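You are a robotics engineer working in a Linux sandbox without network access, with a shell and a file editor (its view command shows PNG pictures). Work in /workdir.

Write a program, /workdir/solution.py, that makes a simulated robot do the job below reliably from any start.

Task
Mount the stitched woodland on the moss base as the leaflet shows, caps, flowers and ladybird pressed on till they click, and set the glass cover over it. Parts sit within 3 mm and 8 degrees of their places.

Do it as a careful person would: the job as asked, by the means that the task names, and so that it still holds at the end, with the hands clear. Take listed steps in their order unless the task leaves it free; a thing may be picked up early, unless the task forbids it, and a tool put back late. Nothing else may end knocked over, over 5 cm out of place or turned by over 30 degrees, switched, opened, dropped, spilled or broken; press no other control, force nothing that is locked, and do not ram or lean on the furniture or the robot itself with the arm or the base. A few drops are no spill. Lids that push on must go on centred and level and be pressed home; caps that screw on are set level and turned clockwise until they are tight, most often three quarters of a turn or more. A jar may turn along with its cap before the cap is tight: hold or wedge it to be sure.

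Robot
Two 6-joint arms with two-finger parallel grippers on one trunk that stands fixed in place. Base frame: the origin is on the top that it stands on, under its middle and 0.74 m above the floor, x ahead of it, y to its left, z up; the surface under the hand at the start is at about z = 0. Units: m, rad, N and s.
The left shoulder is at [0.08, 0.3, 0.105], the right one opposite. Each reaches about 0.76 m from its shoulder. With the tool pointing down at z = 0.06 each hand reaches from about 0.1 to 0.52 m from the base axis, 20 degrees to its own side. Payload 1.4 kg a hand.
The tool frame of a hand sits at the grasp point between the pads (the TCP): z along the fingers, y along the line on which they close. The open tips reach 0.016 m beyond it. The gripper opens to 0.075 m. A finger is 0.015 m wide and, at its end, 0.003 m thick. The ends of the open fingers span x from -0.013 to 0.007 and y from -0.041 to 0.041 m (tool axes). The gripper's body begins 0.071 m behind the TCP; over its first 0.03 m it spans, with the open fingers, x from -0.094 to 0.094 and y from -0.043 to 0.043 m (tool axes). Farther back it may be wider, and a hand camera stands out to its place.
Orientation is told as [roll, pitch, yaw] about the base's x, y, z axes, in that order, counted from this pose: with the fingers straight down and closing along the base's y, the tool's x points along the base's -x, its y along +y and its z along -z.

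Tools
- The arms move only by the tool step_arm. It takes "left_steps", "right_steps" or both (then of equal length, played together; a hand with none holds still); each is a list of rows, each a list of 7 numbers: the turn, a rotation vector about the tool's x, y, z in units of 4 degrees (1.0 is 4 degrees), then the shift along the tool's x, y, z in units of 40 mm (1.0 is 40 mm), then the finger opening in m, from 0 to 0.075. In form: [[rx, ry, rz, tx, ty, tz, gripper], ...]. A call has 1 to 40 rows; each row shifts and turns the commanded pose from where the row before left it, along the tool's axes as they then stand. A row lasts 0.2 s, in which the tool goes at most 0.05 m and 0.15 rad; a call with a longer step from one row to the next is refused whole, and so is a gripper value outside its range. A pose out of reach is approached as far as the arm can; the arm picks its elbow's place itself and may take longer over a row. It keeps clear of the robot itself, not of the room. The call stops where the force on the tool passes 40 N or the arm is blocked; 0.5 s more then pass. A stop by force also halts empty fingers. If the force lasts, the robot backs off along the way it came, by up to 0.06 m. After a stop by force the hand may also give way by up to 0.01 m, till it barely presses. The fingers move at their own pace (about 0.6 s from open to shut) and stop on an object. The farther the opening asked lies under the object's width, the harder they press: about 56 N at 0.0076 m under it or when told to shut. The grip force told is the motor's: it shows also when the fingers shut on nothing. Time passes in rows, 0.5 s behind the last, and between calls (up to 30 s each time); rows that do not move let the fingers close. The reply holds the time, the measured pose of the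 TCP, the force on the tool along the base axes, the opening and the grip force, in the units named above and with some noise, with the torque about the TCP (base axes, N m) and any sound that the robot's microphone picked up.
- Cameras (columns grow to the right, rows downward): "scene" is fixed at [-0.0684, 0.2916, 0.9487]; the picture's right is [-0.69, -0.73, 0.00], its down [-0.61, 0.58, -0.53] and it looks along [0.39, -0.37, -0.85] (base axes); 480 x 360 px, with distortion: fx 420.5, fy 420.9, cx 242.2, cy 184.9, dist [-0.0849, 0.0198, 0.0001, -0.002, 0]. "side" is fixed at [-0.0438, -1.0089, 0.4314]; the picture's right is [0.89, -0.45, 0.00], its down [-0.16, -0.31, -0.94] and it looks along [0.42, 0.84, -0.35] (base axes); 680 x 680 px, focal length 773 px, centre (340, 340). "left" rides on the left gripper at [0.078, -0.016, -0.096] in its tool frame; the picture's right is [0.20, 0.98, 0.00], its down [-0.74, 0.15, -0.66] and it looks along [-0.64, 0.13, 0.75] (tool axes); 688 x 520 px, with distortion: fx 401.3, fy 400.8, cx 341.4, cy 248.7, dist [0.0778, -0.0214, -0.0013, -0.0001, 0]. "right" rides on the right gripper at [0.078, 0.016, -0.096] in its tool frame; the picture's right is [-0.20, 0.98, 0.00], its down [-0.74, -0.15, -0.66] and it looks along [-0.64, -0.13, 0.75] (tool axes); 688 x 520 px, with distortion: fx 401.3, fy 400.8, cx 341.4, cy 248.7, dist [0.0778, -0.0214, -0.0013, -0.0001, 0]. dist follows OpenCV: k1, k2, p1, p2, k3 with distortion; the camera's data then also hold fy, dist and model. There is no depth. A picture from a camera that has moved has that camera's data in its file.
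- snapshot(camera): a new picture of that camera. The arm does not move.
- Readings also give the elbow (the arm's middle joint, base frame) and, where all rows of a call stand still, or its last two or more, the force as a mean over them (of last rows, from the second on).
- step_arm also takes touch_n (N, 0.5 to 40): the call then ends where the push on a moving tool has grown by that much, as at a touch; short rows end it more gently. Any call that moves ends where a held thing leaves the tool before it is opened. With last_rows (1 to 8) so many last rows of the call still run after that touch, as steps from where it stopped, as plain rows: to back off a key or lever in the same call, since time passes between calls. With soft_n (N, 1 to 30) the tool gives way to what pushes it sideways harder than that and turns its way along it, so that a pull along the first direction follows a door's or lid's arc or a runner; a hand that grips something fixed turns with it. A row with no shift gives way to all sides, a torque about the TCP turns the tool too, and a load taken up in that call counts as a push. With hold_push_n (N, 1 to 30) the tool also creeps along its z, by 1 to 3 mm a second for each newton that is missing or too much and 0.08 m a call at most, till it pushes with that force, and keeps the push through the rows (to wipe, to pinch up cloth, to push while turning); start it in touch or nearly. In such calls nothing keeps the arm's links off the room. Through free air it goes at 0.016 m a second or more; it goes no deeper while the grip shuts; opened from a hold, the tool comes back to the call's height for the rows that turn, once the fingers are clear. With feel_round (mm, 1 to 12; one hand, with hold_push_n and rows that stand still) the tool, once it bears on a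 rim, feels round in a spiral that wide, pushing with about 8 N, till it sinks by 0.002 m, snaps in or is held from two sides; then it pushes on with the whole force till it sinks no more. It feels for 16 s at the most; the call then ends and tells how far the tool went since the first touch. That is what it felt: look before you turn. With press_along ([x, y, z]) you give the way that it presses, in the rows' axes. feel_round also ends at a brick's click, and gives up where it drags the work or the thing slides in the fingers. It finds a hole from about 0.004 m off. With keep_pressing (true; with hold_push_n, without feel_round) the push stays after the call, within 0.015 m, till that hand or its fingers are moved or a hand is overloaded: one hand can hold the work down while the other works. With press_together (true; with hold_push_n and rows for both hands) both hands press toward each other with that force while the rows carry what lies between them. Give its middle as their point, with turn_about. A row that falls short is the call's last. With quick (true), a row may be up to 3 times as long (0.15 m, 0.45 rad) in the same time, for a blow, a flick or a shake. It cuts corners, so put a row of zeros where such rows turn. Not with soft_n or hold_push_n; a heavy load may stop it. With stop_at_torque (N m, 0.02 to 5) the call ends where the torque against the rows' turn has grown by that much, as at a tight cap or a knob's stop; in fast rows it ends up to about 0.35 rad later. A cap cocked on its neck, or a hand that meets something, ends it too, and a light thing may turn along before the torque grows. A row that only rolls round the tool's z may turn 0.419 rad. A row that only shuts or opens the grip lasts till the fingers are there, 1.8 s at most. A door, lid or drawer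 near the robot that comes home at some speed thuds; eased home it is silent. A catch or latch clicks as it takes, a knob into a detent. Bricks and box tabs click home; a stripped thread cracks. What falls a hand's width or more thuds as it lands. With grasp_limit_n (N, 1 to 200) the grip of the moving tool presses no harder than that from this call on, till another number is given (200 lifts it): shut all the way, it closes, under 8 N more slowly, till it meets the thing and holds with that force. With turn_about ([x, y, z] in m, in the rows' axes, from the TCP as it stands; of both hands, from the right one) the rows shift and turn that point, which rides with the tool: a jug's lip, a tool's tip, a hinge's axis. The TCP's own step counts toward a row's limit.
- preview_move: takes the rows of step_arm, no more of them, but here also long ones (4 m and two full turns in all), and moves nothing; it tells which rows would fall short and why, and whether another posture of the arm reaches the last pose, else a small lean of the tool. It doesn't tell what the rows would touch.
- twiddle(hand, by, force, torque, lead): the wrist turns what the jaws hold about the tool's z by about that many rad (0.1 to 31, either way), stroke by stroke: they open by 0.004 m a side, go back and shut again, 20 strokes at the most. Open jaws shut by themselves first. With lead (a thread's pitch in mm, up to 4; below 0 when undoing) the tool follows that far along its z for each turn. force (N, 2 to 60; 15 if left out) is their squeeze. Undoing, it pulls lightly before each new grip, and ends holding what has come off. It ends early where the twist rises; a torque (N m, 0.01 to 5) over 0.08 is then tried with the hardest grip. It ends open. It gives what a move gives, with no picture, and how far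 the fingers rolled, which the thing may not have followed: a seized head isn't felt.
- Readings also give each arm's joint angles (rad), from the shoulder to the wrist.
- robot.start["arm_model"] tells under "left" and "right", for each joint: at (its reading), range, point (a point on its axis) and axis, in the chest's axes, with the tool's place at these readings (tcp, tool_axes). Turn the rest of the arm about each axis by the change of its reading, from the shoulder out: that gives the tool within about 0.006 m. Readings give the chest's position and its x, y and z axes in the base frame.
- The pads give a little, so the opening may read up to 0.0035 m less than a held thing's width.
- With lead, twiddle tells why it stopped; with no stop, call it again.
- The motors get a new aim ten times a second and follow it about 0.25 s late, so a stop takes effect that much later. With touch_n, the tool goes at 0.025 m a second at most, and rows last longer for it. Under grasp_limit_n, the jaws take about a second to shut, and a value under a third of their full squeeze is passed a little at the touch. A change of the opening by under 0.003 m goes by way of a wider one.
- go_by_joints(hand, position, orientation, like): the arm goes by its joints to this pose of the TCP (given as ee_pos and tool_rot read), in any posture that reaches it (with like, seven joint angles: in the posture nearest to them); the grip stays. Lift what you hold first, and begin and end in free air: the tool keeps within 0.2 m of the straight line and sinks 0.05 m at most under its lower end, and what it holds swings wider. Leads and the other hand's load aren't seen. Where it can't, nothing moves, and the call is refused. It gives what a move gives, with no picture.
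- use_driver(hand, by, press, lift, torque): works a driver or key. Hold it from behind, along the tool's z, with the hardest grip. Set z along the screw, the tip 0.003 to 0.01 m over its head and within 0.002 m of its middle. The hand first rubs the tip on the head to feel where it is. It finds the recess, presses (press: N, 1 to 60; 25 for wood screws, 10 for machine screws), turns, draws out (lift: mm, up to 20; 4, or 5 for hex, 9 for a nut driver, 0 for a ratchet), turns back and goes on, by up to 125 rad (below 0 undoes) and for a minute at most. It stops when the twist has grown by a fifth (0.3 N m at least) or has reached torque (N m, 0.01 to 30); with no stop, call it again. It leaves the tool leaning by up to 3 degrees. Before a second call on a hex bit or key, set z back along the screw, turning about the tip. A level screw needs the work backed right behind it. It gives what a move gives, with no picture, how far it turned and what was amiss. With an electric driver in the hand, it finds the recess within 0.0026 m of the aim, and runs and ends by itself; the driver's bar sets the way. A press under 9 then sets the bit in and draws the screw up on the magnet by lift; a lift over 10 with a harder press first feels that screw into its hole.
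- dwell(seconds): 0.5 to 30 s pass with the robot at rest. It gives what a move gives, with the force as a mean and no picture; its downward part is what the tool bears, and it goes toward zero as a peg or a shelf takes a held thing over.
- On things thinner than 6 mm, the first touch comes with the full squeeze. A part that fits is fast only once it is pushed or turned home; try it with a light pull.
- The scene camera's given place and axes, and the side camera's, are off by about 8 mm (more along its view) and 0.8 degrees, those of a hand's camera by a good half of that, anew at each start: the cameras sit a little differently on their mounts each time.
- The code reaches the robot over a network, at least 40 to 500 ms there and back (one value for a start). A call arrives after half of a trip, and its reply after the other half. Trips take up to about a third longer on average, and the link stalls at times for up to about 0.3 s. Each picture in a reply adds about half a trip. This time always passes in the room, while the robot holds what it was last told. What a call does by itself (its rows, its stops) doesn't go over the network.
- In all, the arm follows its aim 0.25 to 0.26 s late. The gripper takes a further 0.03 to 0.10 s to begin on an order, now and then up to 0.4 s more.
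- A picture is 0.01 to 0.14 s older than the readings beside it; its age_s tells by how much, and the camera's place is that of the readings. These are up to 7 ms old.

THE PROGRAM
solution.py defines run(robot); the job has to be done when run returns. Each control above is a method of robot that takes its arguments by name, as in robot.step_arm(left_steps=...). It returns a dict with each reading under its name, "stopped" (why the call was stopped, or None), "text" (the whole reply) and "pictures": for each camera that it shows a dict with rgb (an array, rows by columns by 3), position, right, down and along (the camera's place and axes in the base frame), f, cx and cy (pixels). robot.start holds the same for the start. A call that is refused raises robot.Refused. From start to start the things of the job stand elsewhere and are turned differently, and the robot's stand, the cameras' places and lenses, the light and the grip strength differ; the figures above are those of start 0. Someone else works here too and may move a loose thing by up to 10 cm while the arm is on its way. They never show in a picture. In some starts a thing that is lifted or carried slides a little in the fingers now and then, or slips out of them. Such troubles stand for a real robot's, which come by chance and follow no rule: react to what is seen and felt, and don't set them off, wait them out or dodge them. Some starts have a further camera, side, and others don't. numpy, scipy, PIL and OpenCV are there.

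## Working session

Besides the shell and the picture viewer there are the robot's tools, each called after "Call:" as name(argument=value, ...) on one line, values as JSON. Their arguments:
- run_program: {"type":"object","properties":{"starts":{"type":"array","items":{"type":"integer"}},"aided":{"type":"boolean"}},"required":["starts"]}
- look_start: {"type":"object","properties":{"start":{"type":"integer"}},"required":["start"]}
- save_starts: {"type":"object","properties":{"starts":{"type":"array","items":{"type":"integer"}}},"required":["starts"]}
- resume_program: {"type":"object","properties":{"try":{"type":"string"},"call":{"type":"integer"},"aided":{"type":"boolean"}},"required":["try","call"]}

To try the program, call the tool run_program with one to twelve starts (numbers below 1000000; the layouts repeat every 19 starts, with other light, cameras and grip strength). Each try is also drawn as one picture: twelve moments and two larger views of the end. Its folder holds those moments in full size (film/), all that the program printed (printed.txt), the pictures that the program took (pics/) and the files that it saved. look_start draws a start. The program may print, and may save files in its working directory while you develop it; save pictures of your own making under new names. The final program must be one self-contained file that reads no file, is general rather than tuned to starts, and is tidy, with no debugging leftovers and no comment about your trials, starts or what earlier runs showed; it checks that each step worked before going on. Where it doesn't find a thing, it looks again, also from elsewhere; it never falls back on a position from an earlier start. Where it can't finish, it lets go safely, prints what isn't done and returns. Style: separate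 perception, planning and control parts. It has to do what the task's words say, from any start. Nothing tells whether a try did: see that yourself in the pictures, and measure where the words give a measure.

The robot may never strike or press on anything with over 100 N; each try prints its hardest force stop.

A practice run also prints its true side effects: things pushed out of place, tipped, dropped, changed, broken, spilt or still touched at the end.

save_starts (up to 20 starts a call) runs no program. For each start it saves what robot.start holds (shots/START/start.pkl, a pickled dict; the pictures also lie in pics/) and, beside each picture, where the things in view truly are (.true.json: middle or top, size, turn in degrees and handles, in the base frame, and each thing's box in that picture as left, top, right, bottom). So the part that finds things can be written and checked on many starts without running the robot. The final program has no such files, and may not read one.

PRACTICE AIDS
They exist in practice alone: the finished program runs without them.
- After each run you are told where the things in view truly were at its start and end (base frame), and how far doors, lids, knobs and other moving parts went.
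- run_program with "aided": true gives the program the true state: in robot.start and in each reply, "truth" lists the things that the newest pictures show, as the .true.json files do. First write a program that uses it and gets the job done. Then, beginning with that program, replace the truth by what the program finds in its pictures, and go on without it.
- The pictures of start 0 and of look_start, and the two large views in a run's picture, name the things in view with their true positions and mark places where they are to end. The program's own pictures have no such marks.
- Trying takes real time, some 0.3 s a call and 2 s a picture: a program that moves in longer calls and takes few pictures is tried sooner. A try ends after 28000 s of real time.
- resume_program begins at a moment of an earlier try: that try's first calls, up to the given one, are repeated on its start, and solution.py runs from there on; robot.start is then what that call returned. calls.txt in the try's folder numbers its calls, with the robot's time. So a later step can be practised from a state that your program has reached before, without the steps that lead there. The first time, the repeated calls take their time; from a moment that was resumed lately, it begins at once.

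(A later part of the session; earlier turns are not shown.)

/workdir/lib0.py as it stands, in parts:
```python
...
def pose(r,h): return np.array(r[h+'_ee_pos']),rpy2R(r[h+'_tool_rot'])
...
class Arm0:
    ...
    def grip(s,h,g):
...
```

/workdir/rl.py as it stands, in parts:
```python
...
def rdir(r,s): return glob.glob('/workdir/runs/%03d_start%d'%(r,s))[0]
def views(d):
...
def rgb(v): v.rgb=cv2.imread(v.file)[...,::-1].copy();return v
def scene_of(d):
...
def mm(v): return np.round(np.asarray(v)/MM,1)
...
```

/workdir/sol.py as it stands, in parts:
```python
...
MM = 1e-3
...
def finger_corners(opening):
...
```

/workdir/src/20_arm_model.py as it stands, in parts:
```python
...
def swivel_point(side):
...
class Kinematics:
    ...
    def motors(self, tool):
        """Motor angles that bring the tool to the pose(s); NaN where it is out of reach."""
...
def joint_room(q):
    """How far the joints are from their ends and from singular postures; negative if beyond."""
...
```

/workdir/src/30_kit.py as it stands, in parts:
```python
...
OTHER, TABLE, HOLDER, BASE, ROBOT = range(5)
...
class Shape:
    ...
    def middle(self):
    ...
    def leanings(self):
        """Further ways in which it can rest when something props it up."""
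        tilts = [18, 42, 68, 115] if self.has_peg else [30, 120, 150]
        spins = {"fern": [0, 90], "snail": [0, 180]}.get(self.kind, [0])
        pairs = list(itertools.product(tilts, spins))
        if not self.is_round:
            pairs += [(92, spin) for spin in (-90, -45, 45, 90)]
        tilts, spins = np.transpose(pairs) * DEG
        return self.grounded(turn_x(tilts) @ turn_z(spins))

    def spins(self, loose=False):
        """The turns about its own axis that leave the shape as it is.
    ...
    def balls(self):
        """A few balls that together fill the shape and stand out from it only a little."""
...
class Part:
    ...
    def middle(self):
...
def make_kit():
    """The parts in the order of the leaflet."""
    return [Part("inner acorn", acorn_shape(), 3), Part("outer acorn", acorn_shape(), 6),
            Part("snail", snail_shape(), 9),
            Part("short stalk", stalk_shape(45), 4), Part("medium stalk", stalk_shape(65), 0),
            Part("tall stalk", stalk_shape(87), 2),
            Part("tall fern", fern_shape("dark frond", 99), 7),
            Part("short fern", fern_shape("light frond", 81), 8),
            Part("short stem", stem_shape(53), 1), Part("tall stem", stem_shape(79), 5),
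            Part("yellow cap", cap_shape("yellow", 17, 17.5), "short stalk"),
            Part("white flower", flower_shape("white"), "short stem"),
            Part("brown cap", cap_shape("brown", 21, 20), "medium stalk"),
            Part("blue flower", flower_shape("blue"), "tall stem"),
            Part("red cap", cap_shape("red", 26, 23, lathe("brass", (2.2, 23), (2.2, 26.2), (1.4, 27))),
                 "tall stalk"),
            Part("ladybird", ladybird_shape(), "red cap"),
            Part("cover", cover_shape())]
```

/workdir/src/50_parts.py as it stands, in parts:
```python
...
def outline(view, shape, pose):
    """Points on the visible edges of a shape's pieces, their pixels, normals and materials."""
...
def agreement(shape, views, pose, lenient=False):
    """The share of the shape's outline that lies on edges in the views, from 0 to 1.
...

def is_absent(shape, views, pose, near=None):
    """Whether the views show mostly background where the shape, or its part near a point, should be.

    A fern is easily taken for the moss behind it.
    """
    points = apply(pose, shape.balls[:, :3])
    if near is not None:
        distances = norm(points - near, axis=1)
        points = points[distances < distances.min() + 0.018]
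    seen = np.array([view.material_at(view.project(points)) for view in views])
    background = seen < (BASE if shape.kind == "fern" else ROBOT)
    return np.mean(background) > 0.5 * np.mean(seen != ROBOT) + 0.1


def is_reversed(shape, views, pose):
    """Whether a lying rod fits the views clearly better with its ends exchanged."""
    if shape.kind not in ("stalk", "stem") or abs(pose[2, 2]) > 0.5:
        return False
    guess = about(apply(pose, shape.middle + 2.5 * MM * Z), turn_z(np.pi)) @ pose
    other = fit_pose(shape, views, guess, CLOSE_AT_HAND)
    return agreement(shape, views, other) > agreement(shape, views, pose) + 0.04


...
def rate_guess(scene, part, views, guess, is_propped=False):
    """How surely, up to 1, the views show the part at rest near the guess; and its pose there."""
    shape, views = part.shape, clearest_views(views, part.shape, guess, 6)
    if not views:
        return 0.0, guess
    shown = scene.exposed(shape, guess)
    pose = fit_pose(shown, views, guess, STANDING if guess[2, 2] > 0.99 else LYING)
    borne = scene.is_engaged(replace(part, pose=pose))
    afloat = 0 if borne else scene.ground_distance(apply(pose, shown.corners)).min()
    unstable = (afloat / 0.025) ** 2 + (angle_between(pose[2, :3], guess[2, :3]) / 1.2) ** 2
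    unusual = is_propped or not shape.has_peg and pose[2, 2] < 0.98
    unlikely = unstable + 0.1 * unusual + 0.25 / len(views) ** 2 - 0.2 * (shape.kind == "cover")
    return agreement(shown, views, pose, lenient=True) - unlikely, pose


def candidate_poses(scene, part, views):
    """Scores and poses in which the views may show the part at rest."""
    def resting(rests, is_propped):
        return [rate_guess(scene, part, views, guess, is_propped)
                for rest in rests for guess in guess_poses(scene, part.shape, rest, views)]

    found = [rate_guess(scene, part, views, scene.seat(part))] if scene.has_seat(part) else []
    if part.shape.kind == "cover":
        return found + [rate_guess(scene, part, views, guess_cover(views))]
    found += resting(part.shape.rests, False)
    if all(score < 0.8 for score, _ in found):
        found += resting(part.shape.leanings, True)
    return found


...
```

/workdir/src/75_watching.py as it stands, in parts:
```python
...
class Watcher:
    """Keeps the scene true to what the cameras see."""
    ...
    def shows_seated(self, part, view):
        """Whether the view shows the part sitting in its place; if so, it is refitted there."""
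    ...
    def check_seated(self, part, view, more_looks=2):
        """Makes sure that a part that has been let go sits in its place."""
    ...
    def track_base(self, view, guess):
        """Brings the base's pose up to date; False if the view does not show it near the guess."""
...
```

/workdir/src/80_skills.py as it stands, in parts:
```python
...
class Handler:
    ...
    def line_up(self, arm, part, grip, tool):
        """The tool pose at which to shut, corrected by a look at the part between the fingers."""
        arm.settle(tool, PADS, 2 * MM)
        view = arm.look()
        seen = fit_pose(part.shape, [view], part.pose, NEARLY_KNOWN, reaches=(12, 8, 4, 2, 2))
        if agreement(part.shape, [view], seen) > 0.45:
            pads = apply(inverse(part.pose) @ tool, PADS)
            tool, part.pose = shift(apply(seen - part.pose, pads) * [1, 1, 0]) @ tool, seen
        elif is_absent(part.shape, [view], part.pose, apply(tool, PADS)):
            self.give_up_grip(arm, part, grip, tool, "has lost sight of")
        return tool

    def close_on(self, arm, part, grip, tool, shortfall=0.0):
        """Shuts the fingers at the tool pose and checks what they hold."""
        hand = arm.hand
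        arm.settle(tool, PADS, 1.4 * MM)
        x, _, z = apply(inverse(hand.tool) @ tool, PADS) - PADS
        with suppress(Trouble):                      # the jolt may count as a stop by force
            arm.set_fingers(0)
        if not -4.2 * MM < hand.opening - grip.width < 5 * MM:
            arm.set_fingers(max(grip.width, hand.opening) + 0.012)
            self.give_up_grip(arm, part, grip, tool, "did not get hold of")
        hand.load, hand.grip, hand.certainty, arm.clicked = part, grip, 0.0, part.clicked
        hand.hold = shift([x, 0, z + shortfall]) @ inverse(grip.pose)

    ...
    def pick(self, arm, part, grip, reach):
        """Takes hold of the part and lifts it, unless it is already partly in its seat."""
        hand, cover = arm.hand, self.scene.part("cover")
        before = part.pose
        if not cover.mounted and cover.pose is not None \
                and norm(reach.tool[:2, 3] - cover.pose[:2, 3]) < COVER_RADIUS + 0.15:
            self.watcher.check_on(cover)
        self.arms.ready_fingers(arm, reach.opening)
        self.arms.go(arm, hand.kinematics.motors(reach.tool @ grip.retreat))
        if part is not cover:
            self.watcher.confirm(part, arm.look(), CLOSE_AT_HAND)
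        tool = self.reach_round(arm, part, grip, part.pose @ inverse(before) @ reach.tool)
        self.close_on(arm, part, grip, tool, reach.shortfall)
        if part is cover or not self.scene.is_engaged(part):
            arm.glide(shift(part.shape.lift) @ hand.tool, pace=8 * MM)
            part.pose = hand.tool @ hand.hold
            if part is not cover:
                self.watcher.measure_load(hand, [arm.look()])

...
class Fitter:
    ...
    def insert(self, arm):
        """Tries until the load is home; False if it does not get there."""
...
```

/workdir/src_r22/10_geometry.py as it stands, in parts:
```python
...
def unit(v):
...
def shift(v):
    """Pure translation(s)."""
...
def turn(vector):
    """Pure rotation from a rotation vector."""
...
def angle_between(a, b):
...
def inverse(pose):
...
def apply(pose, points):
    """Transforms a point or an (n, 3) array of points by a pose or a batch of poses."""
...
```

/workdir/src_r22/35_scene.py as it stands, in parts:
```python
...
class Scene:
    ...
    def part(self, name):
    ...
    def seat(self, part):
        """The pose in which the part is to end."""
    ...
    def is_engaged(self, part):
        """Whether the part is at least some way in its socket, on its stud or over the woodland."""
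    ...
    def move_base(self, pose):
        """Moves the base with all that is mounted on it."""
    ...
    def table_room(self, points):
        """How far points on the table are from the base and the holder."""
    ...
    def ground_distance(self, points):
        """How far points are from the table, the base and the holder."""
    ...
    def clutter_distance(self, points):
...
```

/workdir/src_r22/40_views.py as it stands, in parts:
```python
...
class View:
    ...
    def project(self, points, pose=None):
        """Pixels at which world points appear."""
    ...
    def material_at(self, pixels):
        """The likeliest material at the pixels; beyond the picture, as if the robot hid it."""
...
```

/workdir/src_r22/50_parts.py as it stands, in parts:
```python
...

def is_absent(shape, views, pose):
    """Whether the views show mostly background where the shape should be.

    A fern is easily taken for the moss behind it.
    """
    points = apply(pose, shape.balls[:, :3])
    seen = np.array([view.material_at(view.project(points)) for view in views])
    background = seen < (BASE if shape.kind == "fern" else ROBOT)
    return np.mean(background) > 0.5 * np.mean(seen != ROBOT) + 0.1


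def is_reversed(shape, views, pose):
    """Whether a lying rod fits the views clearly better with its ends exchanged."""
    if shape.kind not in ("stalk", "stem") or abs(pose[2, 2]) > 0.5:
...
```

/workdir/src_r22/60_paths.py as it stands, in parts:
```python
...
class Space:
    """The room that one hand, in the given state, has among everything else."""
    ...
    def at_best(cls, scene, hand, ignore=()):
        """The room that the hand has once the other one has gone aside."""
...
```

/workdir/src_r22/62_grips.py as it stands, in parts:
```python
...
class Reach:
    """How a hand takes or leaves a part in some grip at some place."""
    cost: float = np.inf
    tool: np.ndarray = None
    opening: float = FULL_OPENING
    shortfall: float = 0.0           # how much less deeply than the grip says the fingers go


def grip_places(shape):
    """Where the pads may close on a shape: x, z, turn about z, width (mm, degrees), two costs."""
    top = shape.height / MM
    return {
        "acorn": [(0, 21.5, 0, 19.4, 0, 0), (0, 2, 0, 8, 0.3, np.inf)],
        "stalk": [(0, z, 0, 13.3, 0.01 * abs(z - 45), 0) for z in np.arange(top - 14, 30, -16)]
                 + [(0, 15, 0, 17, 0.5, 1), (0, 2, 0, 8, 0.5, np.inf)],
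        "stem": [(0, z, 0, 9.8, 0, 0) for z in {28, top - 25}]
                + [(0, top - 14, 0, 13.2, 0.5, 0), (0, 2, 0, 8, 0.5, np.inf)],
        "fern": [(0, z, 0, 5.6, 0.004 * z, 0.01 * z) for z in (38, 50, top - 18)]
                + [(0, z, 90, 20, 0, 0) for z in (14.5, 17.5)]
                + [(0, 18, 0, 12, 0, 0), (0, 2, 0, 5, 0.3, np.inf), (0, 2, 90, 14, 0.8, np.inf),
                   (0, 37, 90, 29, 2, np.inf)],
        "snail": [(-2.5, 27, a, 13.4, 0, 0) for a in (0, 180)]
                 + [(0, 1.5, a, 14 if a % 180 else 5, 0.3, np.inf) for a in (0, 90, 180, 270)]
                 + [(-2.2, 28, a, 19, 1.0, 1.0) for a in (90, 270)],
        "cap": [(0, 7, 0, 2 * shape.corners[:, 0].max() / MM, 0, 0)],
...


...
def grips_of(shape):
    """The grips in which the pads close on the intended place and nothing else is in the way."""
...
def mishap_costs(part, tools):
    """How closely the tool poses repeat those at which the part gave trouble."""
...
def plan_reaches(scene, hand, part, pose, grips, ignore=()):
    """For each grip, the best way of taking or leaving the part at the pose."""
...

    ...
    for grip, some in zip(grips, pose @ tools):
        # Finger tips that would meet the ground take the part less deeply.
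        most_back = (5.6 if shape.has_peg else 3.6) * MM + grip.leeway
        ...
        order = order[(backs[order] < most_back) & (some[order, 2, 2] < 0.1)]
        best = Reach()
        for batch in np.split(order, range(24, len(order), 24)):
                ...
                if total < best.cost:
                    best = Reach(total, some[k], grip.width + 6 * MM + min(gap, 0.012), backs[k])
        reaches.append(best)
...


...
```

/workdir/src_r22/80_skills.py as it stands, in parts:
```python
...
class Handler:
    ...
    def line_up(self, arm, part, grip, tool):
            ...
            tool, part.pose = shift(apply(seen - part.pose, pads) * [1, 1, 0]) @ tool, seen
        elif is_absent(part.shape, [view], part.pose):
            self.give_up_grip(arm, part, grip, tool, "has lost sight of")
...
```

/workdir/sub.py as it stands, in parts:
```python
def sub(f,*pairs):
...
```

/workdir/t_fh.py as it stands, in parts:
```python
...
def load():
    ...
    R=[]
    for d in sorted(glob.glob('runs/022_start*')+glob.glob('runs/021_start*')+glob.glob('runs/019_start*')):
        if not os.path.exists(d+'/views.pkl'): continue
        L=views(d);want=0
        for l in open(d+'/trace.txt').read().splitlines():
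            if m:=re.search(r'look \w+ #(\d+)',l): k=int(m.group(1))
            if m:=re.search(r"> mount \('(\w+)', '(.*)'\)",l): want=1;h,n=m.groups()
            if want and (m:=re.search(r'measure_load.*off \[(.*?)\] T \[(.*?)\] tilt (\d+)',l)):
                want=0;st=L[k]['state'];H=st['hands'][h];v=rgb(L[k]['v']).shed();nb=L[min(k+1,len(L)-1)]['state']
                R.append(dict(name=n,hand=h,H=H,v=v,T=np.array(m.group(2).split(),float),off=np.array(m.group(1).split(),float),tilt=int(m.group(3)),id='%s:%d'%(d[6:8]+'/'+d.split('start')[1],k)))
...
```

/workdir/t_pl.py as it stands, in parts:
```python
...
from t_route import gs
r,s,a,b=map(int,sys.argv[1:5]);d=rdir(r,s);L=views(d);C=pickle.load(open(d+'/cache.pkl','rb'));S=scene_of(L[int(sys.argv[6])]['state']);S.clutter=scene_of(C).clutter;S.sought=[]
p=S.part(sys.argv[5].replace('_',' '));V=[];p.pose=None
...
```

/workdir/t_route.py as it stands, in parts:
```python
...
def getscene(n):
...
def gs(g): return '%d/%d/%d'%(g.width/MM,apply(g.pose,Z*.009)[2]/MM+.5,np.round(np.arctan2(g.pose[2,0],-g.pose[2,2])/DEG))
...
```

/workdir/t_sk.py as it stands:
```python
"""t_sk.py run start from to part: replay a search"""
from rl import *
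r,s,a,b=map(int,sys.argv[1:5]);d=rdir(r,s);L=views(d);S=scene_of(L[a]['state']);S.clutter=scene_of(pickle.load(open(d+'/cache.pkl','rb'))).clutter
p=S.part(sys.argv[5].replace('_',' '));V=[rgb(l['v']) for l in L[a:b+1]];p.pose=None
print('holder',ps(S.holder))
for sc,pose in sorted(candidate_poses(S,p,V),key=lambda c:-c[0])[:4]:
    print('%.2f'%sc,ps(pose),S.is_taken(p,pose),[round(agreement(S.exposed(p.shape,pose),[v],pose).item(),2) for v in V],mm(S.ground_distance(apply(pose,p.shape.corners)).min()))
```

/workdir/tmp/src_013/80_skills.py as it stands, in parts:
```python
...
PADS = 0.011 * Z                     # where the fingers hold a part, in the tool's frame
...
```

```bash
cd /workdir && cat > t_in.py <<'E'
"""is_absent / shows_seated of all mounted parts in views that show the base late in a run"""
from rl import *
import collections
for d in sorted(glob.glob('runs/022_start*')):
    L=views(d);C=pickle.load(open(d+'/cache.pkl','rb'));T=open(d+'/trace.txt').read();out=[]
    for m in re.finditer(r'look \w+ #(\d+)\n(?:.*\n){1,2}.*> check_seated.*\n.*seated \w+ (.*?) [01]\.\d\d',T):
        k=int(m.group(1));S=scene_of(L[k]['state']);S.move_base(L[min(k+1,len(L)-1)]['state']['base']);p=S.part(m.group(2))
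        if p.shape.snaps_on and is_absent(p.shape,[rgb(L[k]['v'])],S.seat(p)): out.append('ABSENT %s %d'%(p.name,k))
    ks=[k for k,l in enumerate(L) if l['tag']=='/set_cover'][:1]
    for k in ks:
        S=scene_of(L[k]['state']);W=Watcher(S,None);W.moss=C['moss'];v=rgb(L[k]['v']);ok=W.track_base(v,S.base)
        for p in S.parts: p.clicked=p.shape.snaps_on
        out.append((k,ok,[p.name+'!'*bool(is_absent(p.shape.without_foot,[v],p.pose)) for p in S.parts[:-1] if not W.shows_seated(replace(p),v)]))
    print(d[-2:],out,flush=True)
d=rdir(22,49);L=views(d)
for k in (90,96,101):
    S=scene_of(L[k]['state']);p=S.part('tall fern');print(is_absent(p.shape,[rgb(L[k]['v'])],p.pose),is_absent(p.shape,[rgb(L[k]['v'])],p.pose,apply(S.hands['left'].tool,PADS)))
E
timeout 500 python3 t_in.py
```

```text
41 [(209, True, [])]
42 [(183, True, ['inner acorn', 'short stalk', 'tall stalk', 'short fern', 'short stem', 'tall stem'])]
43 []
44 [(184, True, ['outer acorn', 'short fern', 'tall stem'])]
46 [(203, True, ['inner acorn', 'snail', 'short stalk', 'short fern', 'tall stem'])]
47 [(211, True, ['tall stalk', 'tall fern', 'short fern'])]
48 [(205, True, ['tall stalk', 'short fern'])]
49 []
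50 [(199, True, ['outer acorn', 'snail', 'short stalk', 'medium stalk', 'short stem'])]
51 [(211, True, ['medium stalk', 'tall stalk', 'tall fern', 'short fern', 'short stem'])]
52 []
54 [(216, True, ['inner acorn', 'short stalk', 'short fern', 'tall stem'])]
True False
True True
True True
```

```bash
cd /workdir && timeout 100 python3 t_sk.py 22 46 168 172 blue_flower; python3 - <<'E'
from rl import *
d=rdir(22,49);L=views(d);T=[]
for k in (89,90,96,101,145):
    S=scene_of(L[k+(k==89)]['state']);p=S.part('tall fern');v=rgb(L[k]['v']);c=v.project(p.pose[:3,3]).astype(int);im=cv2.resize(v.rgb[c[1]-60:c[1]+60,c[0]-60:c[0]+60,::-1],None,fx=3,fy=3);im=np.clip(im*1.8,0,255).astype('u1')
    for q in outline(v,p.shape,p.pose)[1]: cv2.circle(im,tuple(((q-c+60)*3).astype(int).tolist()),1,(0,255,255))
    print(k,mm(apply(inverse(S.hands['left'].tool),p.pose[:3,3])),mm(v.eye))
    T.append(im)
cv2.imwrite('v/a.png',np.hstack(T))
E
```

```text
holder [320.5 267.2   0. ] r[0.  0.  3.4]
0.49 [196.5 231.7   2.6] r[  6.4 -18.3   6.7] False [0.51, 0.0, 0.72, 0.11, 0.63] -0.3
0.48 [192.5 229.1  -1. ] r[ 0.1 -0.1 -6.4] False [0.36, 0.0, 0.34, 0.34, 0.44] -1.0
0.35 [189.7 220.    0.4] r[ -0.   -0.1 -15.6] False [0.07, 0.0, 0.1, 0.54, 0.04] 0.4
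0.26 [197.8 232.1   6.1] r[ 43.1 -23.  -48.3] False [0.39, 0.0, 0.58, 0.36, 0.3] -0.3
89 [ 3.1  0.  11.9] [494.  589.2  37. ]
90 [ 3.1  0.  11.9] [502.7 596.7  17.4]
96 [ 2.2 -3.  11.3] [504.9 598.6  18.2]
101 [ 2.9  0.8 12.2] [505.7 597.4  17.7]
145 [ 2.3 -0.7 11.2] [510.1 598.7  21.4]
```

View /workdir/v/a.png

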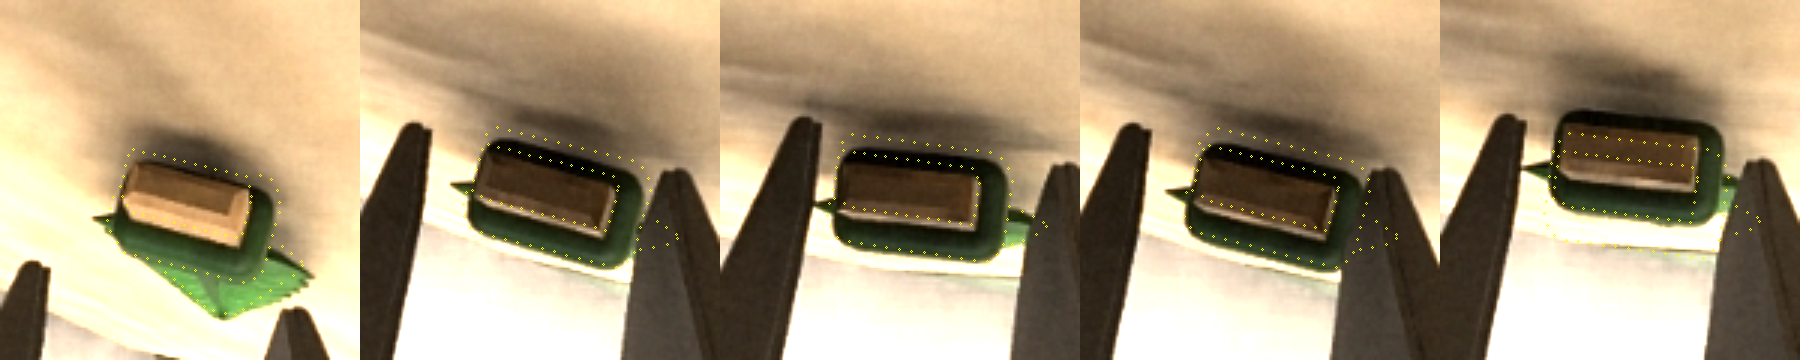

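```bash
cd /workdir && cat > tmp/e.py <<'E'
import sys;sys.path.insert(0,'/workdir')
from sub import sub
sub('50_parts.py',
("def is_absent","def is_reversed",
'''def is_absent(shape, views, pose):
    """Whether the views show mostly background where the shape should be.

    A fern is easily taken for the moss behind it, and the end of a peg for the holder.
    """
    points = apply(pose, shape.balls[:, :3])
    seen = np.array([view.material_at(view.project(points)) for view in views])
    end_on = unit(apply(inverse(pose), [view.eye for view in views]))[:, 2:] < -0.9
    background = seen < np.where(end_on, HOLDER, BASE if shape.kind == "fern" else ROBOT)
    return np.mean(background) > 0.5 * np.mean(seen != ROBOT) + 0.1


'''),
("    borne = scene.is_engaged(replace","def candidate_poses",
'''    corners = apply(pose, shown.corners)
    afloat = 0 if scene.is_engaged(replace(part, pose=pose)) else scene.ground_distance(corners).min()
    unstable = (afloat / 0.025) ** 2 + (angle_between(pose[2, :3], guess[2, :3]) / 1.2) ** 2
    if is_propped:
        unusual = 0.05 if abs(scene.table_room(corners)).min() < 3 * MM else 0.1
    else:
        unusual = 0.1 * (not shape.has_peg and pose[2, 2] < 0.98)
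    unlikely = unstable + unusual + 0.25 / len(views) ** 2 - 0.2 * (shape.kind == "cover")
    return agreement(shown, views, pose, lenient=True) - unlikely, pose


'''))
sub('80_skills.py',("part.pose, apply(tool, PADS)):","part.pose):"))
sub('30_kit.py',("[30, 120, 150]","[25, 120, 150]"))
E
python3 tmp/e.py && python3 build.py && timeout 200 python3 t_pl.py 22 46 168 172 blue_flower 167; python3 - <<'E'
from rl import *
d=rdir(22,49);L=views(d)
for k in (90,96,101):
    S=scene_of(L[k]['state']);p=S.part('tall fern');print(is_absent(p.shape,[rgb(L[k]['v'])],p.pose))
E
grep "plan tall fern\|slide\|Setback" runs/019_start30/trace.txt | head -12 | cut -c1-150; ls cache; timeout 100 python3 t_inf.py 49:tall_fern;  timeout 200 python3 t_push.py 49:tall_fern; D="MM*np.array([10,5,0])" timeout 200 python3 t_push.py 49:tall_fern
```

```text
[197.  231.3   3.3] r[  5.1 -22.4   5.3] tilt 23 True cpu 1.2
2.325659711522577 ('left', '28/13/20', np.float64(1.4056564512916947), False, False, array([ 0.04,  0.07, -1.  ]), array([-0.11,  0.99,  0.07]))
False
False
False
 184  410.7    53  PRINT Setback: the left hand did not get hold of the short stalk.
 249  579.4    69  PRINT Setback: the right hand fell short of its aim.
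 250  580.2    69  PRINT Setback: the right hand fell short of its aim.
 251  581.1    69  PRINT Setback: the right hand fell short of its aim.
 252  582.0    69  PRINT Setback: the right hand fell short of its aim.
 253  582.9    69  PRINT Setback: the right hand fell short of its aim.
 260  606.4    69  PRINT Setback: the short stalk is not where it was.
 271  631.0    73  PRINT Setback: the medium stalk is not where it was.
 297  695.8    79  PRINT Setback: the moss base is not where it was.
 305  732.0    82  PRINT Setback: the moss base is not where it was.
 324  775.6    85  PRINT Setback: the left hand did not get hold of the tall stalk.
 340  814.0    87  PRINT Setback: the moss base is not where it was.
0.pkl
1.pkl
10.pkl
11.pkl
12.pkl
13.pkl
14.pkl
15.pkl
16.pkl
17.pkl
18.pkl
19.pkl
2.pkl
20.pkl
21.pkl
22.pkl
26.pkl
3.pkl
30.pkl
31.pkl
34.pkl
35.pkl
36.pkl
37.pkl
4.pkl
40.pkl
41.pkl
42.pkl
43.pkl
44.pkl
45.pkl
46.pkl
47.pkl
48.pkl
49.pkl
5.pkl
50.pkl
51.pkl
52.pkl
54.pkl
6.pkl
7.pkl
8.pkl
9.pkl
49:tall_fern [0.585 0.693 0.004] [ 0.54  0.84 -0.06] holder 128
    l 20/14/-140 room 0.16/0.01 back 6.8 ground 4.7(0) clutter -12(62) fixed 44(63) self 199 all -12
    l 20/18/-140 room 0.11/-0.07 back 7.0 ground 4.7(0) clutter -12(62) fixed 43(63) self 197 all -12
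49:tall_fern none
49:tall_fern none
```

```bash
cd /workdir && python3 - <<'E'
from t_route import *
import glob
for f in sorted(glob.glob('cache/*.pkl'),key=lambda f:(int(f[6:-4])%19,int(f[6:-4]))):
    n=int(f[6:-4]);S=getscene(n);o=[]
    for p in S.parts:
        if p.pose is None: o.append(p.name+' NONE');continue
        r=min(norm((apply(p.pose,p.shape.corners)-swivel_point(s))[:,:2],axis=1).min() for s in(1,-1))
        if r>.56: o.append('%s %.3f %s'%(p.name,r,p.middle[:2].round(2)))
    if o: print(n%19,n,o)
E
timeout 100 python3 t_route.py 49; N=4 timeout 100 python3 t_inf.py 49:tall_fern
```

```text
11 11 ['tall fern 0.653 [0.61 0.73]']
11 30 ['tall fern 0.651 [0.61 0.73]']
11 49 ['tall fern 0.653 [0.61 0.73]']
12 12 ['inner acorn 0.639 [0.59 0.68]', 'snail 0.564 [0.54 0.61]']
12 31 ['inner acorn 0.647 [0.59 0.68]', 'snail 0.572 [0.55 0.62]']
12 50 ['inner acorn 0.645 [0.59 0.68]', 'snail 0.570 [0.55 0.62]']
15 15 ['short fern 0.577 [0.58 0.57]']
15 34 ['short fern 0.580 [0.58 0.57]']
49: tall fern l hand 14/0/-140 17.3; short fern l hand 20/15/-100 12.6; cpu 24
49:tall_fern [0.585 0.693 0.004] [ 0.54  0.84 -0.06] holder 128
    l 20/14/-140 room 0.16/0.01 back 6.8 ground 4.7(0) clutter -12(62) fixed 44(63) self 199 all -12
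    l 20/18/-140 room 0.11/-0.07 back 7.0 ground 4.7(0) clutter -12(62) fixed 43(63) self 197 all -12
    l 14/0/-140 room 0.45/0.38 back 5.2 ground 4.8(0) clutter -15(62) fixed 47(63) self 205 all -15
    l 14/0/-140 room 0.32/0.22 back 3.0 ground 4.7(0) clutter -15(62) fixed 45(63) self 202 all -15
```

```bash
cd /workdir && cat > tmp/t.py <<'E'
import sys;sys.path.insert(0,'/workdir')
from t_route import *
S=getscene(49);p=S.part('tall fern');h=S.hands['left'];P0=p.pose
G=[g for g in grips_of(p.shape)]
print(sorted({gs(g) for g in G if g.width<.015 and apply(g.pose,PADS)[2]<.006}))
for name,P in (('orig',P0),('moved',shift([.597,.6984,.0025])@turn(np.array([25.1,117.3,115.1])*DEG)),('+10',shift([.008,.006,0])@P0),('+30',shift([.024,.018,0])@P0),('+50',shift([.04,.03,0])@P0)):
    p.pose=P;R=plan_reaches(S,h,p,p.pose,G);print(name,'heading %.0f radial %.0f roll %.1f'%(np.degrees(np.arctan2(P[1,2],P[0,2])),np.degrees(np.arctan2(P[1,3]-.3,P[0,3]-.06)),np.degrees(P[2,0])),[(gs(g),round(r.cost,1)) for g,r in zip(G,R) if r.cost<99])
    sp=Space.at_best(S,h,[p])
    for g in G:
        if gs(g) in('14/0/-140','14/0/140','14/1/125','14/1/-125'):
            T=p.pose@p.shape.spins(True)@g.pose;T=T[T[:,2,2]<0];q=h.kinematics.motors(np.stack([T,shift(p.shape.lift)@T],1));ok=joint_room(q).min(1)
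            for t,qq,o in zip(T,q,ok):
                if o>0:
                    b=replace(h,opening=.021).balls(qq[0]);k=(b[:,2]-b[:,3]).argmin();print('   ',gs(g),'room %.2f low %.1f(%d) cam %.1f clut %.0f'%(o,(b[k,2]-b[k,3])/MM,k,(b[62,2]-b[62,3])/MM,(S.clutter_distance(b[:,:3])-b[:,3]).min()/MM))
H=(S.clutter<0).sum(2)
for i in range(62,90,1): print('%.2f'%(i*.01-.2),''.join('%x'%min(x,15) if x else '.' for x in H[i,160:195]))
E
timeout 200 python3 tmp/t.py
```

```text
['14/0/-140', '14/0/-160', '14/0/160', '14/0/180', '14/1/-125', '14/2/100', '14/2/80', '14/2/90', '5/0/-140', '5/0/-160', '5/0/160', '5/0/180', '5/1/-125', '5/2/100', '5/2/90']
orig heading 57 radial 37 roll -1.3 []
    14/0/-140 room 0.20 low -5.1(0) cam 1.6 clut -15
    14/0/-140 room 0.34 low -6.4(0) cam 3.2 clut -12
moved heading 68 radial 37 roll 2.2 []
    14/0/-140 room 0.09 low -7.7(0) cam -4.7 clut -29
+10 heading 57 radial 37 roll -1.3 []
    14/0/-140 room 0.19 low -6.4(0) cam 3.2 clut -15
+30 heading 57 radial 37 roll -1.3 []
+50 heading 57 radial 37 roll -1.3 []
0.42 ...................................
0.43 ...................................
0.44 ...................................
0.45 ...................................
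0.46 ...................................
0.47 ...................................
0.48 ...................................
0.49 ...................................
0.50 ...................................
0.51 ...................................
0.52 ...................................
0.53 3333333............................
0.54 44444443...........................
0.55 66666664...........................
0.56 77777776...........................
0.57 999877773..........................
0.58 aaaa77774..........................
0.59 cccb77776..........................
0.60 dddd88887..........................
0.61 fffea7777..........................
0.62 ffffb7777..........................
0.63 ffffd77773.........................
0.64 ffffe77774.........................
0.65 fffff77776.........................
0.66 fffff88887.........................
0.67 fffffaaaa9.........................
0.68 fffffb7777.........................
0.69 fffffd7777.........................
```

```bash
cd /workdir && cp sol.py tmp/sol_before.py && (timeout 280 python3 t_route.py 40 41 42 43 44 45 46 47 48 49 > tmp/ra1.txt 2>&1 &) ; cd /workdir; timeout 280 python3 t_route.py 50 51 52 34 54 36 37 19 20 > tmp/ra2.txt 2>&1; sleep 15; cat > tmp/e.py <<'E'
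import sys;sys.path.insert(0,'/workdir')
from sub import sub
sub('62_grips.py',
("    shortfall: float = 0.0           # how much less deeply than the grip says the fingers go","    rise: float = 0.0                # how much higher than the grip says the fingers stay"),
("(0, 2, 90, 14, 0.8, np.inf)","(0, 1, 90, 14, 0.8, np.inf)"),
("        # Finger tips that would meet","        best = Reach()",
'''        # Finger tips that would meet the ground take the part higher up.
        most_rise = (5.2 if shape.has_peg else 3.5) * MM + grip.leeway
        heights = scene.ground_distance(apply(some, finger_corners(grip.width + 8 * MM)))
        rises = np.maximum(foot - heights.min(1), 0)
        some = shift(Z * rises[:, None]) @ some
        costs = (grip.cost + askew + 0.8 * angle_between(some[:, :3, 2], -Z) ** 2
                 + 2 * (rises / most_rise) ** 2 + mishap_costs(part, some))
        order = np.argsort(costs)
        order = order[(rises[order] < most_rise) & (some[order, 2, 2] < 0.1)]
'''),
("min(gap, 0.012), backs[k])","min(gap, 0.012), rises[k])"))
sub('80_skills.py',
("def close_on(self, arm, part, grip, tool, shortfall=0.0):","def close_on(self, arm, part, grip, tool, rise=0.0):"),
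("apply(inverse(hand.tool) @ tool, PADS) - PADS","apply(inverse(hand.tool) @ shift(-Z * rise) @ tool, PADS) - PADS"),
("shift([x, 0, z + shortfall])","shift([x, 0, z])"),
("reach.shortfall","reach.rise"))
E
python3 tmp/e.py && python3 build.py && grep -n shortfall sol.py; cat tmp/ra1.txt tmp/ra2.txt
```

```text
50: inner acorn l  19/22/-50 8.6; outer acorn l hand 19/22/-125 14.4; snail l  13/27/-20 5.6; tall fern l hand 20/15/-100 12.6; short fern l hand 14/1/-125 16.0; blue flower l  28/13/-30 5.6; cpu 27
51: tall fern l hand 20/15/-100 12.8; short fern l hand 20/15/90 12.2; yellow cap l  34/9/-30 6.4; cpu 20
52: tall fern l hand 14/2/100 14.7; short fern l hand 14/1/-125 8.0; cpu 16
34: tall fern l hand 20/15/-100 13.4; short fern l hand 14/2/90 13.9; cpu 16
54: inner acorn l hand 8/1/-125 8.3; outer acorn l  19/22/-30 4.4; snail l hand 14/2/80 8.7; 
  tall fern INF [inf inf 0.8 0.7] [0.36 0.32 0.  ] alone inf; short fern l hand 14/2/80 8.2; blue flower l set 28/13/0 5.3; 
  red cap INF [inf inf 0.8 0.6] [ 0.15 -0.32  0.01] alone 4.1; cpu 19
36: snail l  13/27/-30 4.5; tall fern l hand 20/15/90 7.7; short fern l hand 20/15/100 7.3; ladybird r  18/9/30 4.1; cpu 13
37: outer acorn l  19/22/20 5.0; tall fern l hand 20/18/70 13.6; short fern l hand 14/1/-125 12.8; cpu 14
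19: tall fern l hand 20/18/60 15.8; short fern l hand 20/15/100 7.5; cpu 15
20: outer acorn l  19/22/40 8.6; short stalk l hand 13/31/-125 12.6; short fern l hand 14/2/80 14.6; cpu 12
```

```bash
cd /workdir && (timeout 400 python3 t_route.py 40 41 42 43 44 45 46 47 48 49 > tmp/rb1.txt 2>&1 &) ; cd /workdir; timeout 400 python3 t_route.py 50 51 52 34 54 36 37 19 20 > tmp/rb2.txt 2>&1; sleep 20; cat tmp/rb1.txt tmp/rb2.txt
```

```text
40: snail l  13/27/0 4.2; tall fern l hand 14/0/-125 8.8; short fern r hand 20/18/70 19.1; ladybird r  18/9/20 4.8; cpu 16
41: snail l  19/28/10 6.5; tall fern l hand 29/37/80 11.1; short fern l hand 20/15/100 7.7; cpu 15
42: tall fern r hand 29/37/-100 10.5; short fern l hand 20/15/-100 7.7; ladybird l  18/9/-20 6.5; cpu 17
43: 
  tall fern INF [inf inf 0.8 0.9] [0.5  0.26 0.  ] alone 11.4; short fern l hand 14/1/80 8.8; blue flower l hand 28/9/180 6.9; ladybird r  18/9/20 4.5; cpu 19
44: snail l hand 14/2/80 7.6; tall fern l hand 20/15/-100 7.8; short fern l hand 20/15/-100 7.7; 
  red cap INF [inf inf 0.6 0.5] [ 0.14 -0.32  0.01] alone 5.4; cpu 15
45: outer acorn l hand 8/2/80 9.7; 
  snail INF [inf inf 0.6 0.6] [0.19 0.33 0.01] alone inf; tall fern l hand 20/15/-100 8.9; short fern l hand 29/37/-90 14.7; white flower r set 28/13/-40 9.6; ladybird r  18/9/10 4.4; cpu 14
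46: snail l  19/28/0 5.4; tall fern r hand 14/1/100 8.2; short fern l hand 14/1/80 9.4; blue flower l set 28/13/-20 5.9; ladybird r  18/9/20 5.5; cpu 12
47: outer acorn l  19/22/-30 4.7; snail l set 13/27/-10 6.8; short stalk l  13/31/-30 5.8; medium stalk r  13/35/-40 8.2; tall fern l hand 20/15/90 8.5; short fern l hand 20/15/90 7.4; blue flower l set 28/13/-10 5.4; cpu 16
48: snail l  19/28/10 10.4; tall fern l hand 20/15/-100 7.9; short fern l hand 14/0/-125 8.0; short stem l  13/39/30 8.4; cpu 14
49: tall fern l hand 14/0/-140 17.0; short fern l hand 20/15/-100 12.7; cpu 14
50: inner acorn l  19/22/-50 8.6; outer acorn l hand 19/22/-125 14.4; snail l  13/27/-20 5.6; tall fern l hand 20/15/-100 12.6; short fern l hand 14/0/-110 14.6; blue flower l  28/13/-30 5.6; cpu 23
51: tall fern l hand 20/15/-100 12.8; short fern l hand 20/15/90 12.3; yellow cap l  34/9/-30 6.4; cpu 16
52: tall fern l hand 14/0/110 13.8; short fern l hand 14/0/-110 7.8; cpu 16
34: tall fern l hand 20/15/-100 13.5; short fern l hand 5/2/90 12.1; cpu 16
54: inner acorn l hand 8/1/-125 8.3; outer acorn l  19/22/-30 4.4; snail l hand 14/2/80 8.7; 
  tall fern INF [inf inf 0.8 0.7] [0.36 0.32 0.  ] alone inf; short fern l hand 14/1/80 8.2; blue flower l set 28/13/0 5.3; 
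  red cap INF [inf inf 0.8 0.6] [ 0.15 -0.32  0.01] alone 4.1; cpu 15
36: snail l  13/27/-30 4.5; tall fern l hand 20/15/90 7.7; short fern l hand 20/15/100 7.3; ladybird r  18/9/30 4.1; cpu 12
37: outer acorn l  19/22/20 5.0; tall fern l hand 20/18/60 13.5; short fern l hand 14/0/-110 12.2; cpu 12
19: tall fern l hand 20/15/50 15.5; short fern l hand 20/15/100 7.5; cpu 12
20: outer acorn l  19/22/40 8.0; short stalk l hand 13/31/-125 12.5; short fern l hand 14/2/70 14.6; cpu 11
```

```bash
cd /workdir && cat tmp/ra1.txt; cat > tmp/t.py <<'E'
import sys;sys.path.insert(0,'/workdir')
from t_route import *
S=getscene(49);p=S.part('tall fern');h=S.hands['left'];P0=p.pose
for o in S.parts[:S.parts.index(p)]: o.pose=S.seat(o)
G=[g for g in grips_of(p.shape)]
print(sorted({gs(g) for g in G if g.width<.015 and apply(g.pose,PADS)[2]<.006}))
for name,P in (('orig',P0),('moved',shift([.597,.6984,.0025])@turn(np.array([25.1,117.3,115.1])*DEG)),('+10',shift([.008,.006,0])@P0),('+30',shift([.024,.018,0])@P0),('+50',shift([.04,.03,0])@P0)):
    p.pose=P;R=plan_reaches(S,h,p,p.pose,G);print(name,[(gs(g),round(r.cost,1)) for g,r in zip(G,R) if r.cost<99])
    for g in G:
        if gs(g) in('14/0/-140','14/0/140','14/0/125','14/0/-125','14/0/110'):
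            T=p.pose@p.shape.spins(True)@g.pose;T=T[T[:,2,2]<0];q=h.kinematics.motors(np.stack([T,shift(p.shape.lift)@T,T@g.retreat],1));ok=joint_room(q).min(1)
            print('   ',gs(g),np.round(ok,2),np.round(q[0,0],2))
print(JOINT_LOW,JOINT_HIGH)
E
timeout 200 python3 tmp/t.py
```

```text
40: snail l  13/27/0 4.2; tall fern l hand 14/1/-125 8.9; short fern r hand 20/18/70 18.9; ladybird r  18/9/20 4.8; cpu 21
41: snail l  19/28/10 6.5; tall fern l hand 14/2/80 9.3; short fern l hand 20/15/100 7.7; cpu 21
42: tall fern r hand 29/37/-100 10.4; short fern l hand 20/15/-100 7.7; ladybird l  18/9/-20 6.5; cpu 18
43: 
  tall fern INF [inf inf 0.8 0.9] [0.5  0.26 0.  ] alone 11.7; short fern l hand 14/2/80 8.8; blue flower l hand 28/9/180 6.9; ladybird r  18/9/20 4.5; cpu 19
44: snail l hand 14/2/80 7.6; tall fern l hand 20/15/-100 7.8; short fern l hand 20/15/-100 7.7; 
  red cap INF [inf inf 0.6 0.5] [ 0.14 -0.32  0.01] alone 5.4; cpu 18
45: outer acorn l hand 8/2/80 9.8; 
  snail INF [inf inf 0.6 0.6] [0.19 0.33 0.01] alone inf; tall fern l hand 20/15/-100 8.8; short fern l hand 29/37/-90 14.7; white flower r set 28/13/-40 9.6; ladybird r  18/9/10 4.4; cpu 19
46: snail l  19/28/0 5.4; tall fern r hand 14/2/100 8.2; short fern l hand 14/2/80 9.5; blue flower l set 28/13/-20 5.9; ladybird r  18/9/20 5.5; cpu 17
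47: outer acorn l  19/22/-30 4.7; snail l set 13/27/-10 6.8; short stalk l  13/31/-30 5.8; medium stalk r  13/35/-40 8.2; tall fern l hand 20/15/90 8.5; short fern l hand 20/15/90 7.4; blue flower l set 28/13/-10 5.4; cpu 19
48: snail l  19/28/10 10.4; tall fern l hand 20/15/-100 7.9; short fern l hand 14/1/-125 8.0; short stem l  13/39/30 8.4; cpu 13
49: tall fern l hand 14/0/-140 17.3; short fern l hand 20/15/-100 12.6; cpu 15
['14/0/-110', '14/0/-125', '14/0/-140', '14/0/-160', '14/0/110', '14/0/125', '14/0/140', '14/0/160', '14/0/180', '14/1/100', '14/1/80', '14/1/90', '14/2/70', '5/0/-140', '5/0/-160', '5/0/160', '5/0/180', '5/1/-125', '5/2/100', '5/2/90']
orig [('5/0/-140', np.float64(6.6)), ('5/1/-125', np.float64(6.6)), ('14/0/-140', np.float64(5.7))]
    14/0/-140 [ 0.02  0.21 -1.    0.35 -1.  ] [ 0.58  1.14  0.66  0.55  0.34 -0.33]
    14/0/-125 [-1. -1. -1. -1. -1.] [ 0.61   nan   nan   nan   nan -0.36]
    14/0/110 [-1. -1. -1. -1. -1.] [0.58  nan  nan  nan  nan 2.72]
    14/0/125 [-0.67 -0.63 -0.71 -0.59 -0.75] [0.56 1.05 0.9  0.67 0.26 2.73]
    14/0/140 [-0.72 -0.65 -0.79 -0.57 -0.86] [0.53 0.93 1.33 0.11 0.37 2.78]
moved [('5/1/-125', np.float64(7.3))]
    14/0/-140 [-1.   -1.   -1.    0.11 -1.  ] [ 0.53   nan   nan   nan   nan -0.46]
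    14/0/-125 [-1. -1. -1. -1. -1.] [ 0.57   nan   nan   nan   nan -0.53]
    14/0/110 [-1. -1. -1. -1. -1.] [0.54  nan  nan  nan  nan 2.51]
    14/0/125 [-1.   -0.45 -1.   -0.42 -1.  ] [0.5   nan  nan  nan  nan 2.54]
    14/0/140 [-0.57 -0.51 -0.63 -0.45 -0.68] [0.47 1.08 1.05 0.3  0.59 2.63]
+10 [('5/1/-125', np.float64(6.7)), ('14/0/-140', np.float64(6.2))]
    14/0/-140 [-1.    0.01 -1.    0.21 -1.  ] [ 0.58  1.27  0.39  0.69  0.34 -0.32]
    14/0/-125 [-1. -1. -1. -1. -1.] [ 0.61   nan   nan   nan   nan -0.36]
    14/0/110 [-1. -1. -1. -1. -1.] [0.59  nan  nan  nan  nan 2.72]
    14/0/125 [-0.67 -0.63 -0.71 -0.59 -1.  ] [0.56 1.11 0.77 0.73 0.26 2.73]
    14/0/140 [-0.72 -0.65 -0.79 -0.57 -0.86] [0.53 0.97 1.26 0.14 0.37 2.78]
+30 [('5/0/-140', np.float64(6.3)), ('14/0/-140', np.float64(9.7))]
    14/0/-140 [-1. -1. -1. -1. -1.] [ 0.58   nan   nan   nan   nan -0.32]
    14/0/-125 [-1. -1. -1. -1. -1.] [ 0.61   nan   nan   nan   nan -0.36]
    14/0/110 [-1. -1. -1. -1. -1.] [0.59  nan  nan  nan  nan 2.72]
    14/0/125 [-1.   -0.63 -1.   -0.59 -1.  ] [0.56  nan  nan  nan  nan 2.74]
    14/0/140 [-0.72 -0.65 -0.8  -0.58 -0.87] [0.54 1.05 1.09 0.23 0.37 2.78]
+50 [('5/0/-140', np.float64(6.4))]
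    14/0/-140 [-1. -1. -1. -1. -1.] [ 0.59   nan   nan   nan   nan -0.32]
    14/0/-125 [-1. -1. -1. -1. -1.] [ 0.61   nan   nan   nan   nan -0.36]
    14/0/110 [-1. -1. -1. -1. -1.] [0.59  nan  nan  nan  nan 2.72]
    14/0/125 [-1. -1. -1. -1. -1.] [0.56  nan  nan  nan  nan 2.74]
    14/0/140 [-0.73 -0.65 -0.8  -0.58 -0.87] [0.54 1.16 0.87 0.33 0.36 2.79]
[-2.58  -1.535  0.035 -1.535 -1.535 -2.059] [2.58  2.059 3.054 1.535 1.535 2.059]
```

```bash
cd /workdir && cat > tmp/e.py <<'E'
import sys;sys.path.insert(0,'/workdir')
from sub import sub
sub('62_grips.py',
("(0, 1, 90, 14, 0.8, np.inf)","(0, 2, 90, 14, 0.8, np.inf)"),
('''        costs = (grip.cost + askew + 0.8 * angle_between(some[:, :3, 2], -Z) ** 2
''','''        scooping = (rises > 0) * some[:, 2, 1] ** 4
        costs = (grip.cost + askew + 0.8 * angle_between(some[:, :3, 2], -Z) ** 2 + 8 * scooping
'''))
E
python3 tmp/e.py && python3 build.py && timeout 200 python3 t_route.py 34 49; cat dry.py | head -30; awk 'length>100{print FILENAME": "FNR": "length}' src/[0-8]*.py src/90*.py; python3 -m pyflakes sol.py 2>&1 | head
```

```text
34: tall fern l hand 20/15/-100 13.5; short fern l hand 14/2/90 14.3; cpu 22
49: tall fern l hand 14/0/-140 17.1; short fern l hand 20/15/-100 12.7; cpu 20
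"""logic dry run: kinematic robot with dead band, perception stubbed by truth"""
import sys,os
os.makedirs('/workdir/tmp/999_start0',exist_ok=True);os.chdir('/workdir/tmp/999_start0');sys.path.insert(0,'/workdir')
for f in('trace.txt','views.pkl'):
    if os.path.exists(f): os.remove(f)
from devrun import *
from t_route import getscene
import fake
class Sim(fake.Fake):
    def __init__(s):
        s.q={h:np.array([0,.433,1.33,1.386,0,0]) for h in SIDES};s.t=0;s.pics=0;s.calls=0;super().__init__();s.C={h:T.copy() for h,T in s.T.items()}
    def step_arm(s,**k):
        s.calls+=1;s.t+=.8;job=ST['job']
        for h in SIDES:
            arm=job.arms.of[job.scene.hands[h]]
            for r in k.get(h+'_steps',[]):
                r=np.array(r);assert norm(r[:3])*4*DEG<=.15 and norm(r[3:6])*.04<=.05,r
                s.C[h]=s.C[h]@shift(r[3:6]*.04)@turn(r[:3]*4*DEG);s.t+=.2
                a=backward(SIDES[h],s.C[h]);q=s.q[h]
                if not(np.all(a>JOINT_LOW-.03) and np.all(a<JOINT_HIGH+.03)): print('LIMIT',a,ST['tag'])
                s.q[h]=np.clip(q,a-arm.lead(q,1),a-arm.lead(q,-1));s.T[h]=forward(SIDES[h],s.q[h])
                if r[6]>0: s.g[h]=r[6]
                elif arm.hand.load is None: s.g[h]=ST.pop('width',0)
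        r=s.rep();r.update(text='',heard='snap',left_contact_force=0,right_contact_force=0);return r
    def go_by_joints(s,hand,position,orientation,like):
        r,p,y=orientation;s.C[hand]=shift(position)@turn_z(y)@turn_y(p)@turn_x(r)@TOOL_DOWN;return s.step_arm(**{hand+'_steps':[[0]*6+[ST['job'].arms.of[ST['job'].scene.hands[hand]].fingers]]})
    def snapshot(s,camera): s.pics+=1;return super().snapshot(camera)
_co=Handler.close_on
def co(s,arm,part,grip,*a): ST['width']=grip.width-MM;return _co(s,arm,part,grip,*a)
Handler.close_on=co
src/30_kit.py: 31: 101
src/30_kit.py: 211: 101
src/30_kit.py: 269: 104
src/45_calibration.py: 164: 101
src/50_parts.py: 94: 102
src/50_parts.py: 171: 101
src/50_parts.py: 257: 102
src/50_parts.py: 303: 103
src/52_surroundings.py: 14: 101
src/52_surroundings.py: 88: 101
src/60_paths.py: 80: 101
src/62_grips.py: 189: 104
src/62_grips.py: 193: 103
src/62_grips.py: 399: 102
src/70_arm.py: 151: 101
src/70_arm.py: 179: 101
src/70_arm.py: 266: 102
src/75_watching.py: 88: 102
src/75_watching.py: 121: 102
src/80_skills.py: 332: 102
python3.13: No module named pyflakes
```

```bash
cd /workdir && ls runs/022_start41 | head -20; head -5 runs/022_start41/calls.txt | cut -c1-400; ls runs/022_start41/pics | wc -l;  ls runs/022_start41/v | wc -l; tail -qn1 runs/022_start*/printed.txt; ls -l --time-style=full-iso runs/022_start*/end.pkl runs/022_start*/v/000.png | awk '{print $7,$9}' | cut -c1-8,19- | sort; df -h /workdir | tail -1; sed -n 30,60p dry.py
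```

```text
cache.pkl
calls.txt
end.pkl
film
film.png
pics
printed.txt
solution.py
trace.txt
v
views.pkl
1 2.7 s step_arm
2 3.2 s snapshot
3 4.3 s go_by_joints
4 7.5 s step_arm
5 7.8 s snapshot
450
221
cpu 131 views 221 rss 254
cpu 126 views 191 rss 253
cpu 130 views 171 rss 252
cpu 125 views 193 rss 258
cpu 135 views 212 rss 264
cpu 168 views 221 rss 600
cpu 123 views 213 rss 257
cpu 192 views 191 rss 281
cpu 147 views 207 rss 260
cpu 145 views 218 rss 243
cpu 212 views 447 rss 253
cpu 156 views 224 rss 288
14:47:55 runs/022_start43/v/000.png
14:48:02 runs/022_start42/v/000.png
14:48:03 runs/022_start50/v/000.png
14:48:05 runs/022_start54/v/000.png
14:48:43 runs/022_start51/v/000.png
14:48:57 runs/022_start44/v/000.png
14:48:59 runs/022_start52/v/000.png
14:49:02 runs/022_start49/v/000.png
14:49:54 runs/022_start47/v/000.png
14:49:55 runs/022_start41/v/000.png
14:49:57 runs/022_start46/v/000.png
14:50:01 runs/022_start48/v/000.png
15:20:03 runs/022_start43/end.pkl
15:23:24 runs/022_start49/end.pkl
15:24:27 runs/022_start42/end.pkl
15:25:04 runs/022_start44/end.pkl
15:27:19 runs/022_start46/end.pkl
15:27:55 runs/022_start50/end.pkl
15:28:50 runs/022_start48/end.pkl
15:29:59 runs/022_start54/end.pkl
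15:30:52 runs/022_start41/end.pkl
15:32:28 runs/022_start47/end.pkl
15:32:28 runs/022_start51/end.pkl
16:38:19 runs/022_start52/end.pkl
/dev/vda        252G   22G   60G  28% /
Handler.close_on=co
Arm.strain=lambda s,q,f:np.zeros(6)
def press(a,f,n): a.glide(ST['job'].fitter.tool_for(a.hand,0))
Arm.press=press
_mi=Handler.move_in
def mi(s,arm,part,grip,tool): arm.glide(tool);return tool
Handler.move_in=mi
sol.fit_pose=lambda sh,v,g,*a,**k:g;sol.agreement=lambda *a:.9;sol.locate_base=lambda v,g,m:g
def survey(s):
    T=getscene(ST['layout']);S=s.scene;S.set_clutter(unknown_clutter())
    for arm in s.arms: arm.follow([arm.aim-[0,.5,.05,0,0,0]]);s.arms.park(arm)
    S.base,S.holder,S.clutter,S.sought=T.base,T.holder,T.clutter,[]
    for p,t in zip(S.parts,T.parts): p.pose=t.pose
    for h in SIDES: S.hands[h].kinematics=T.hands[h].kinematics
Watcher.survey=survey
def pr(*a):
    print(*a);ST['sb']+=1
    if ST['sb']>8: raise Cap()
sol.print=pr
for n in map(int,sys.argv[1:]):
    ST.update(layout=n,sb=0,save=False,views=[]);r=Sim();t=time.process_time();print('== layout',n);wrap_run(r,cap=1e9)
    print('sim %.0f s, %d calls, %d pics, cpu %.0f, wall est %.0f min'%(r.t,r.calls,r.pics,time.process_time()-t,(r.t+.3*r.calls+2.4*r.pics+2*(time.process_time()-t))/60),flush=True)
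```

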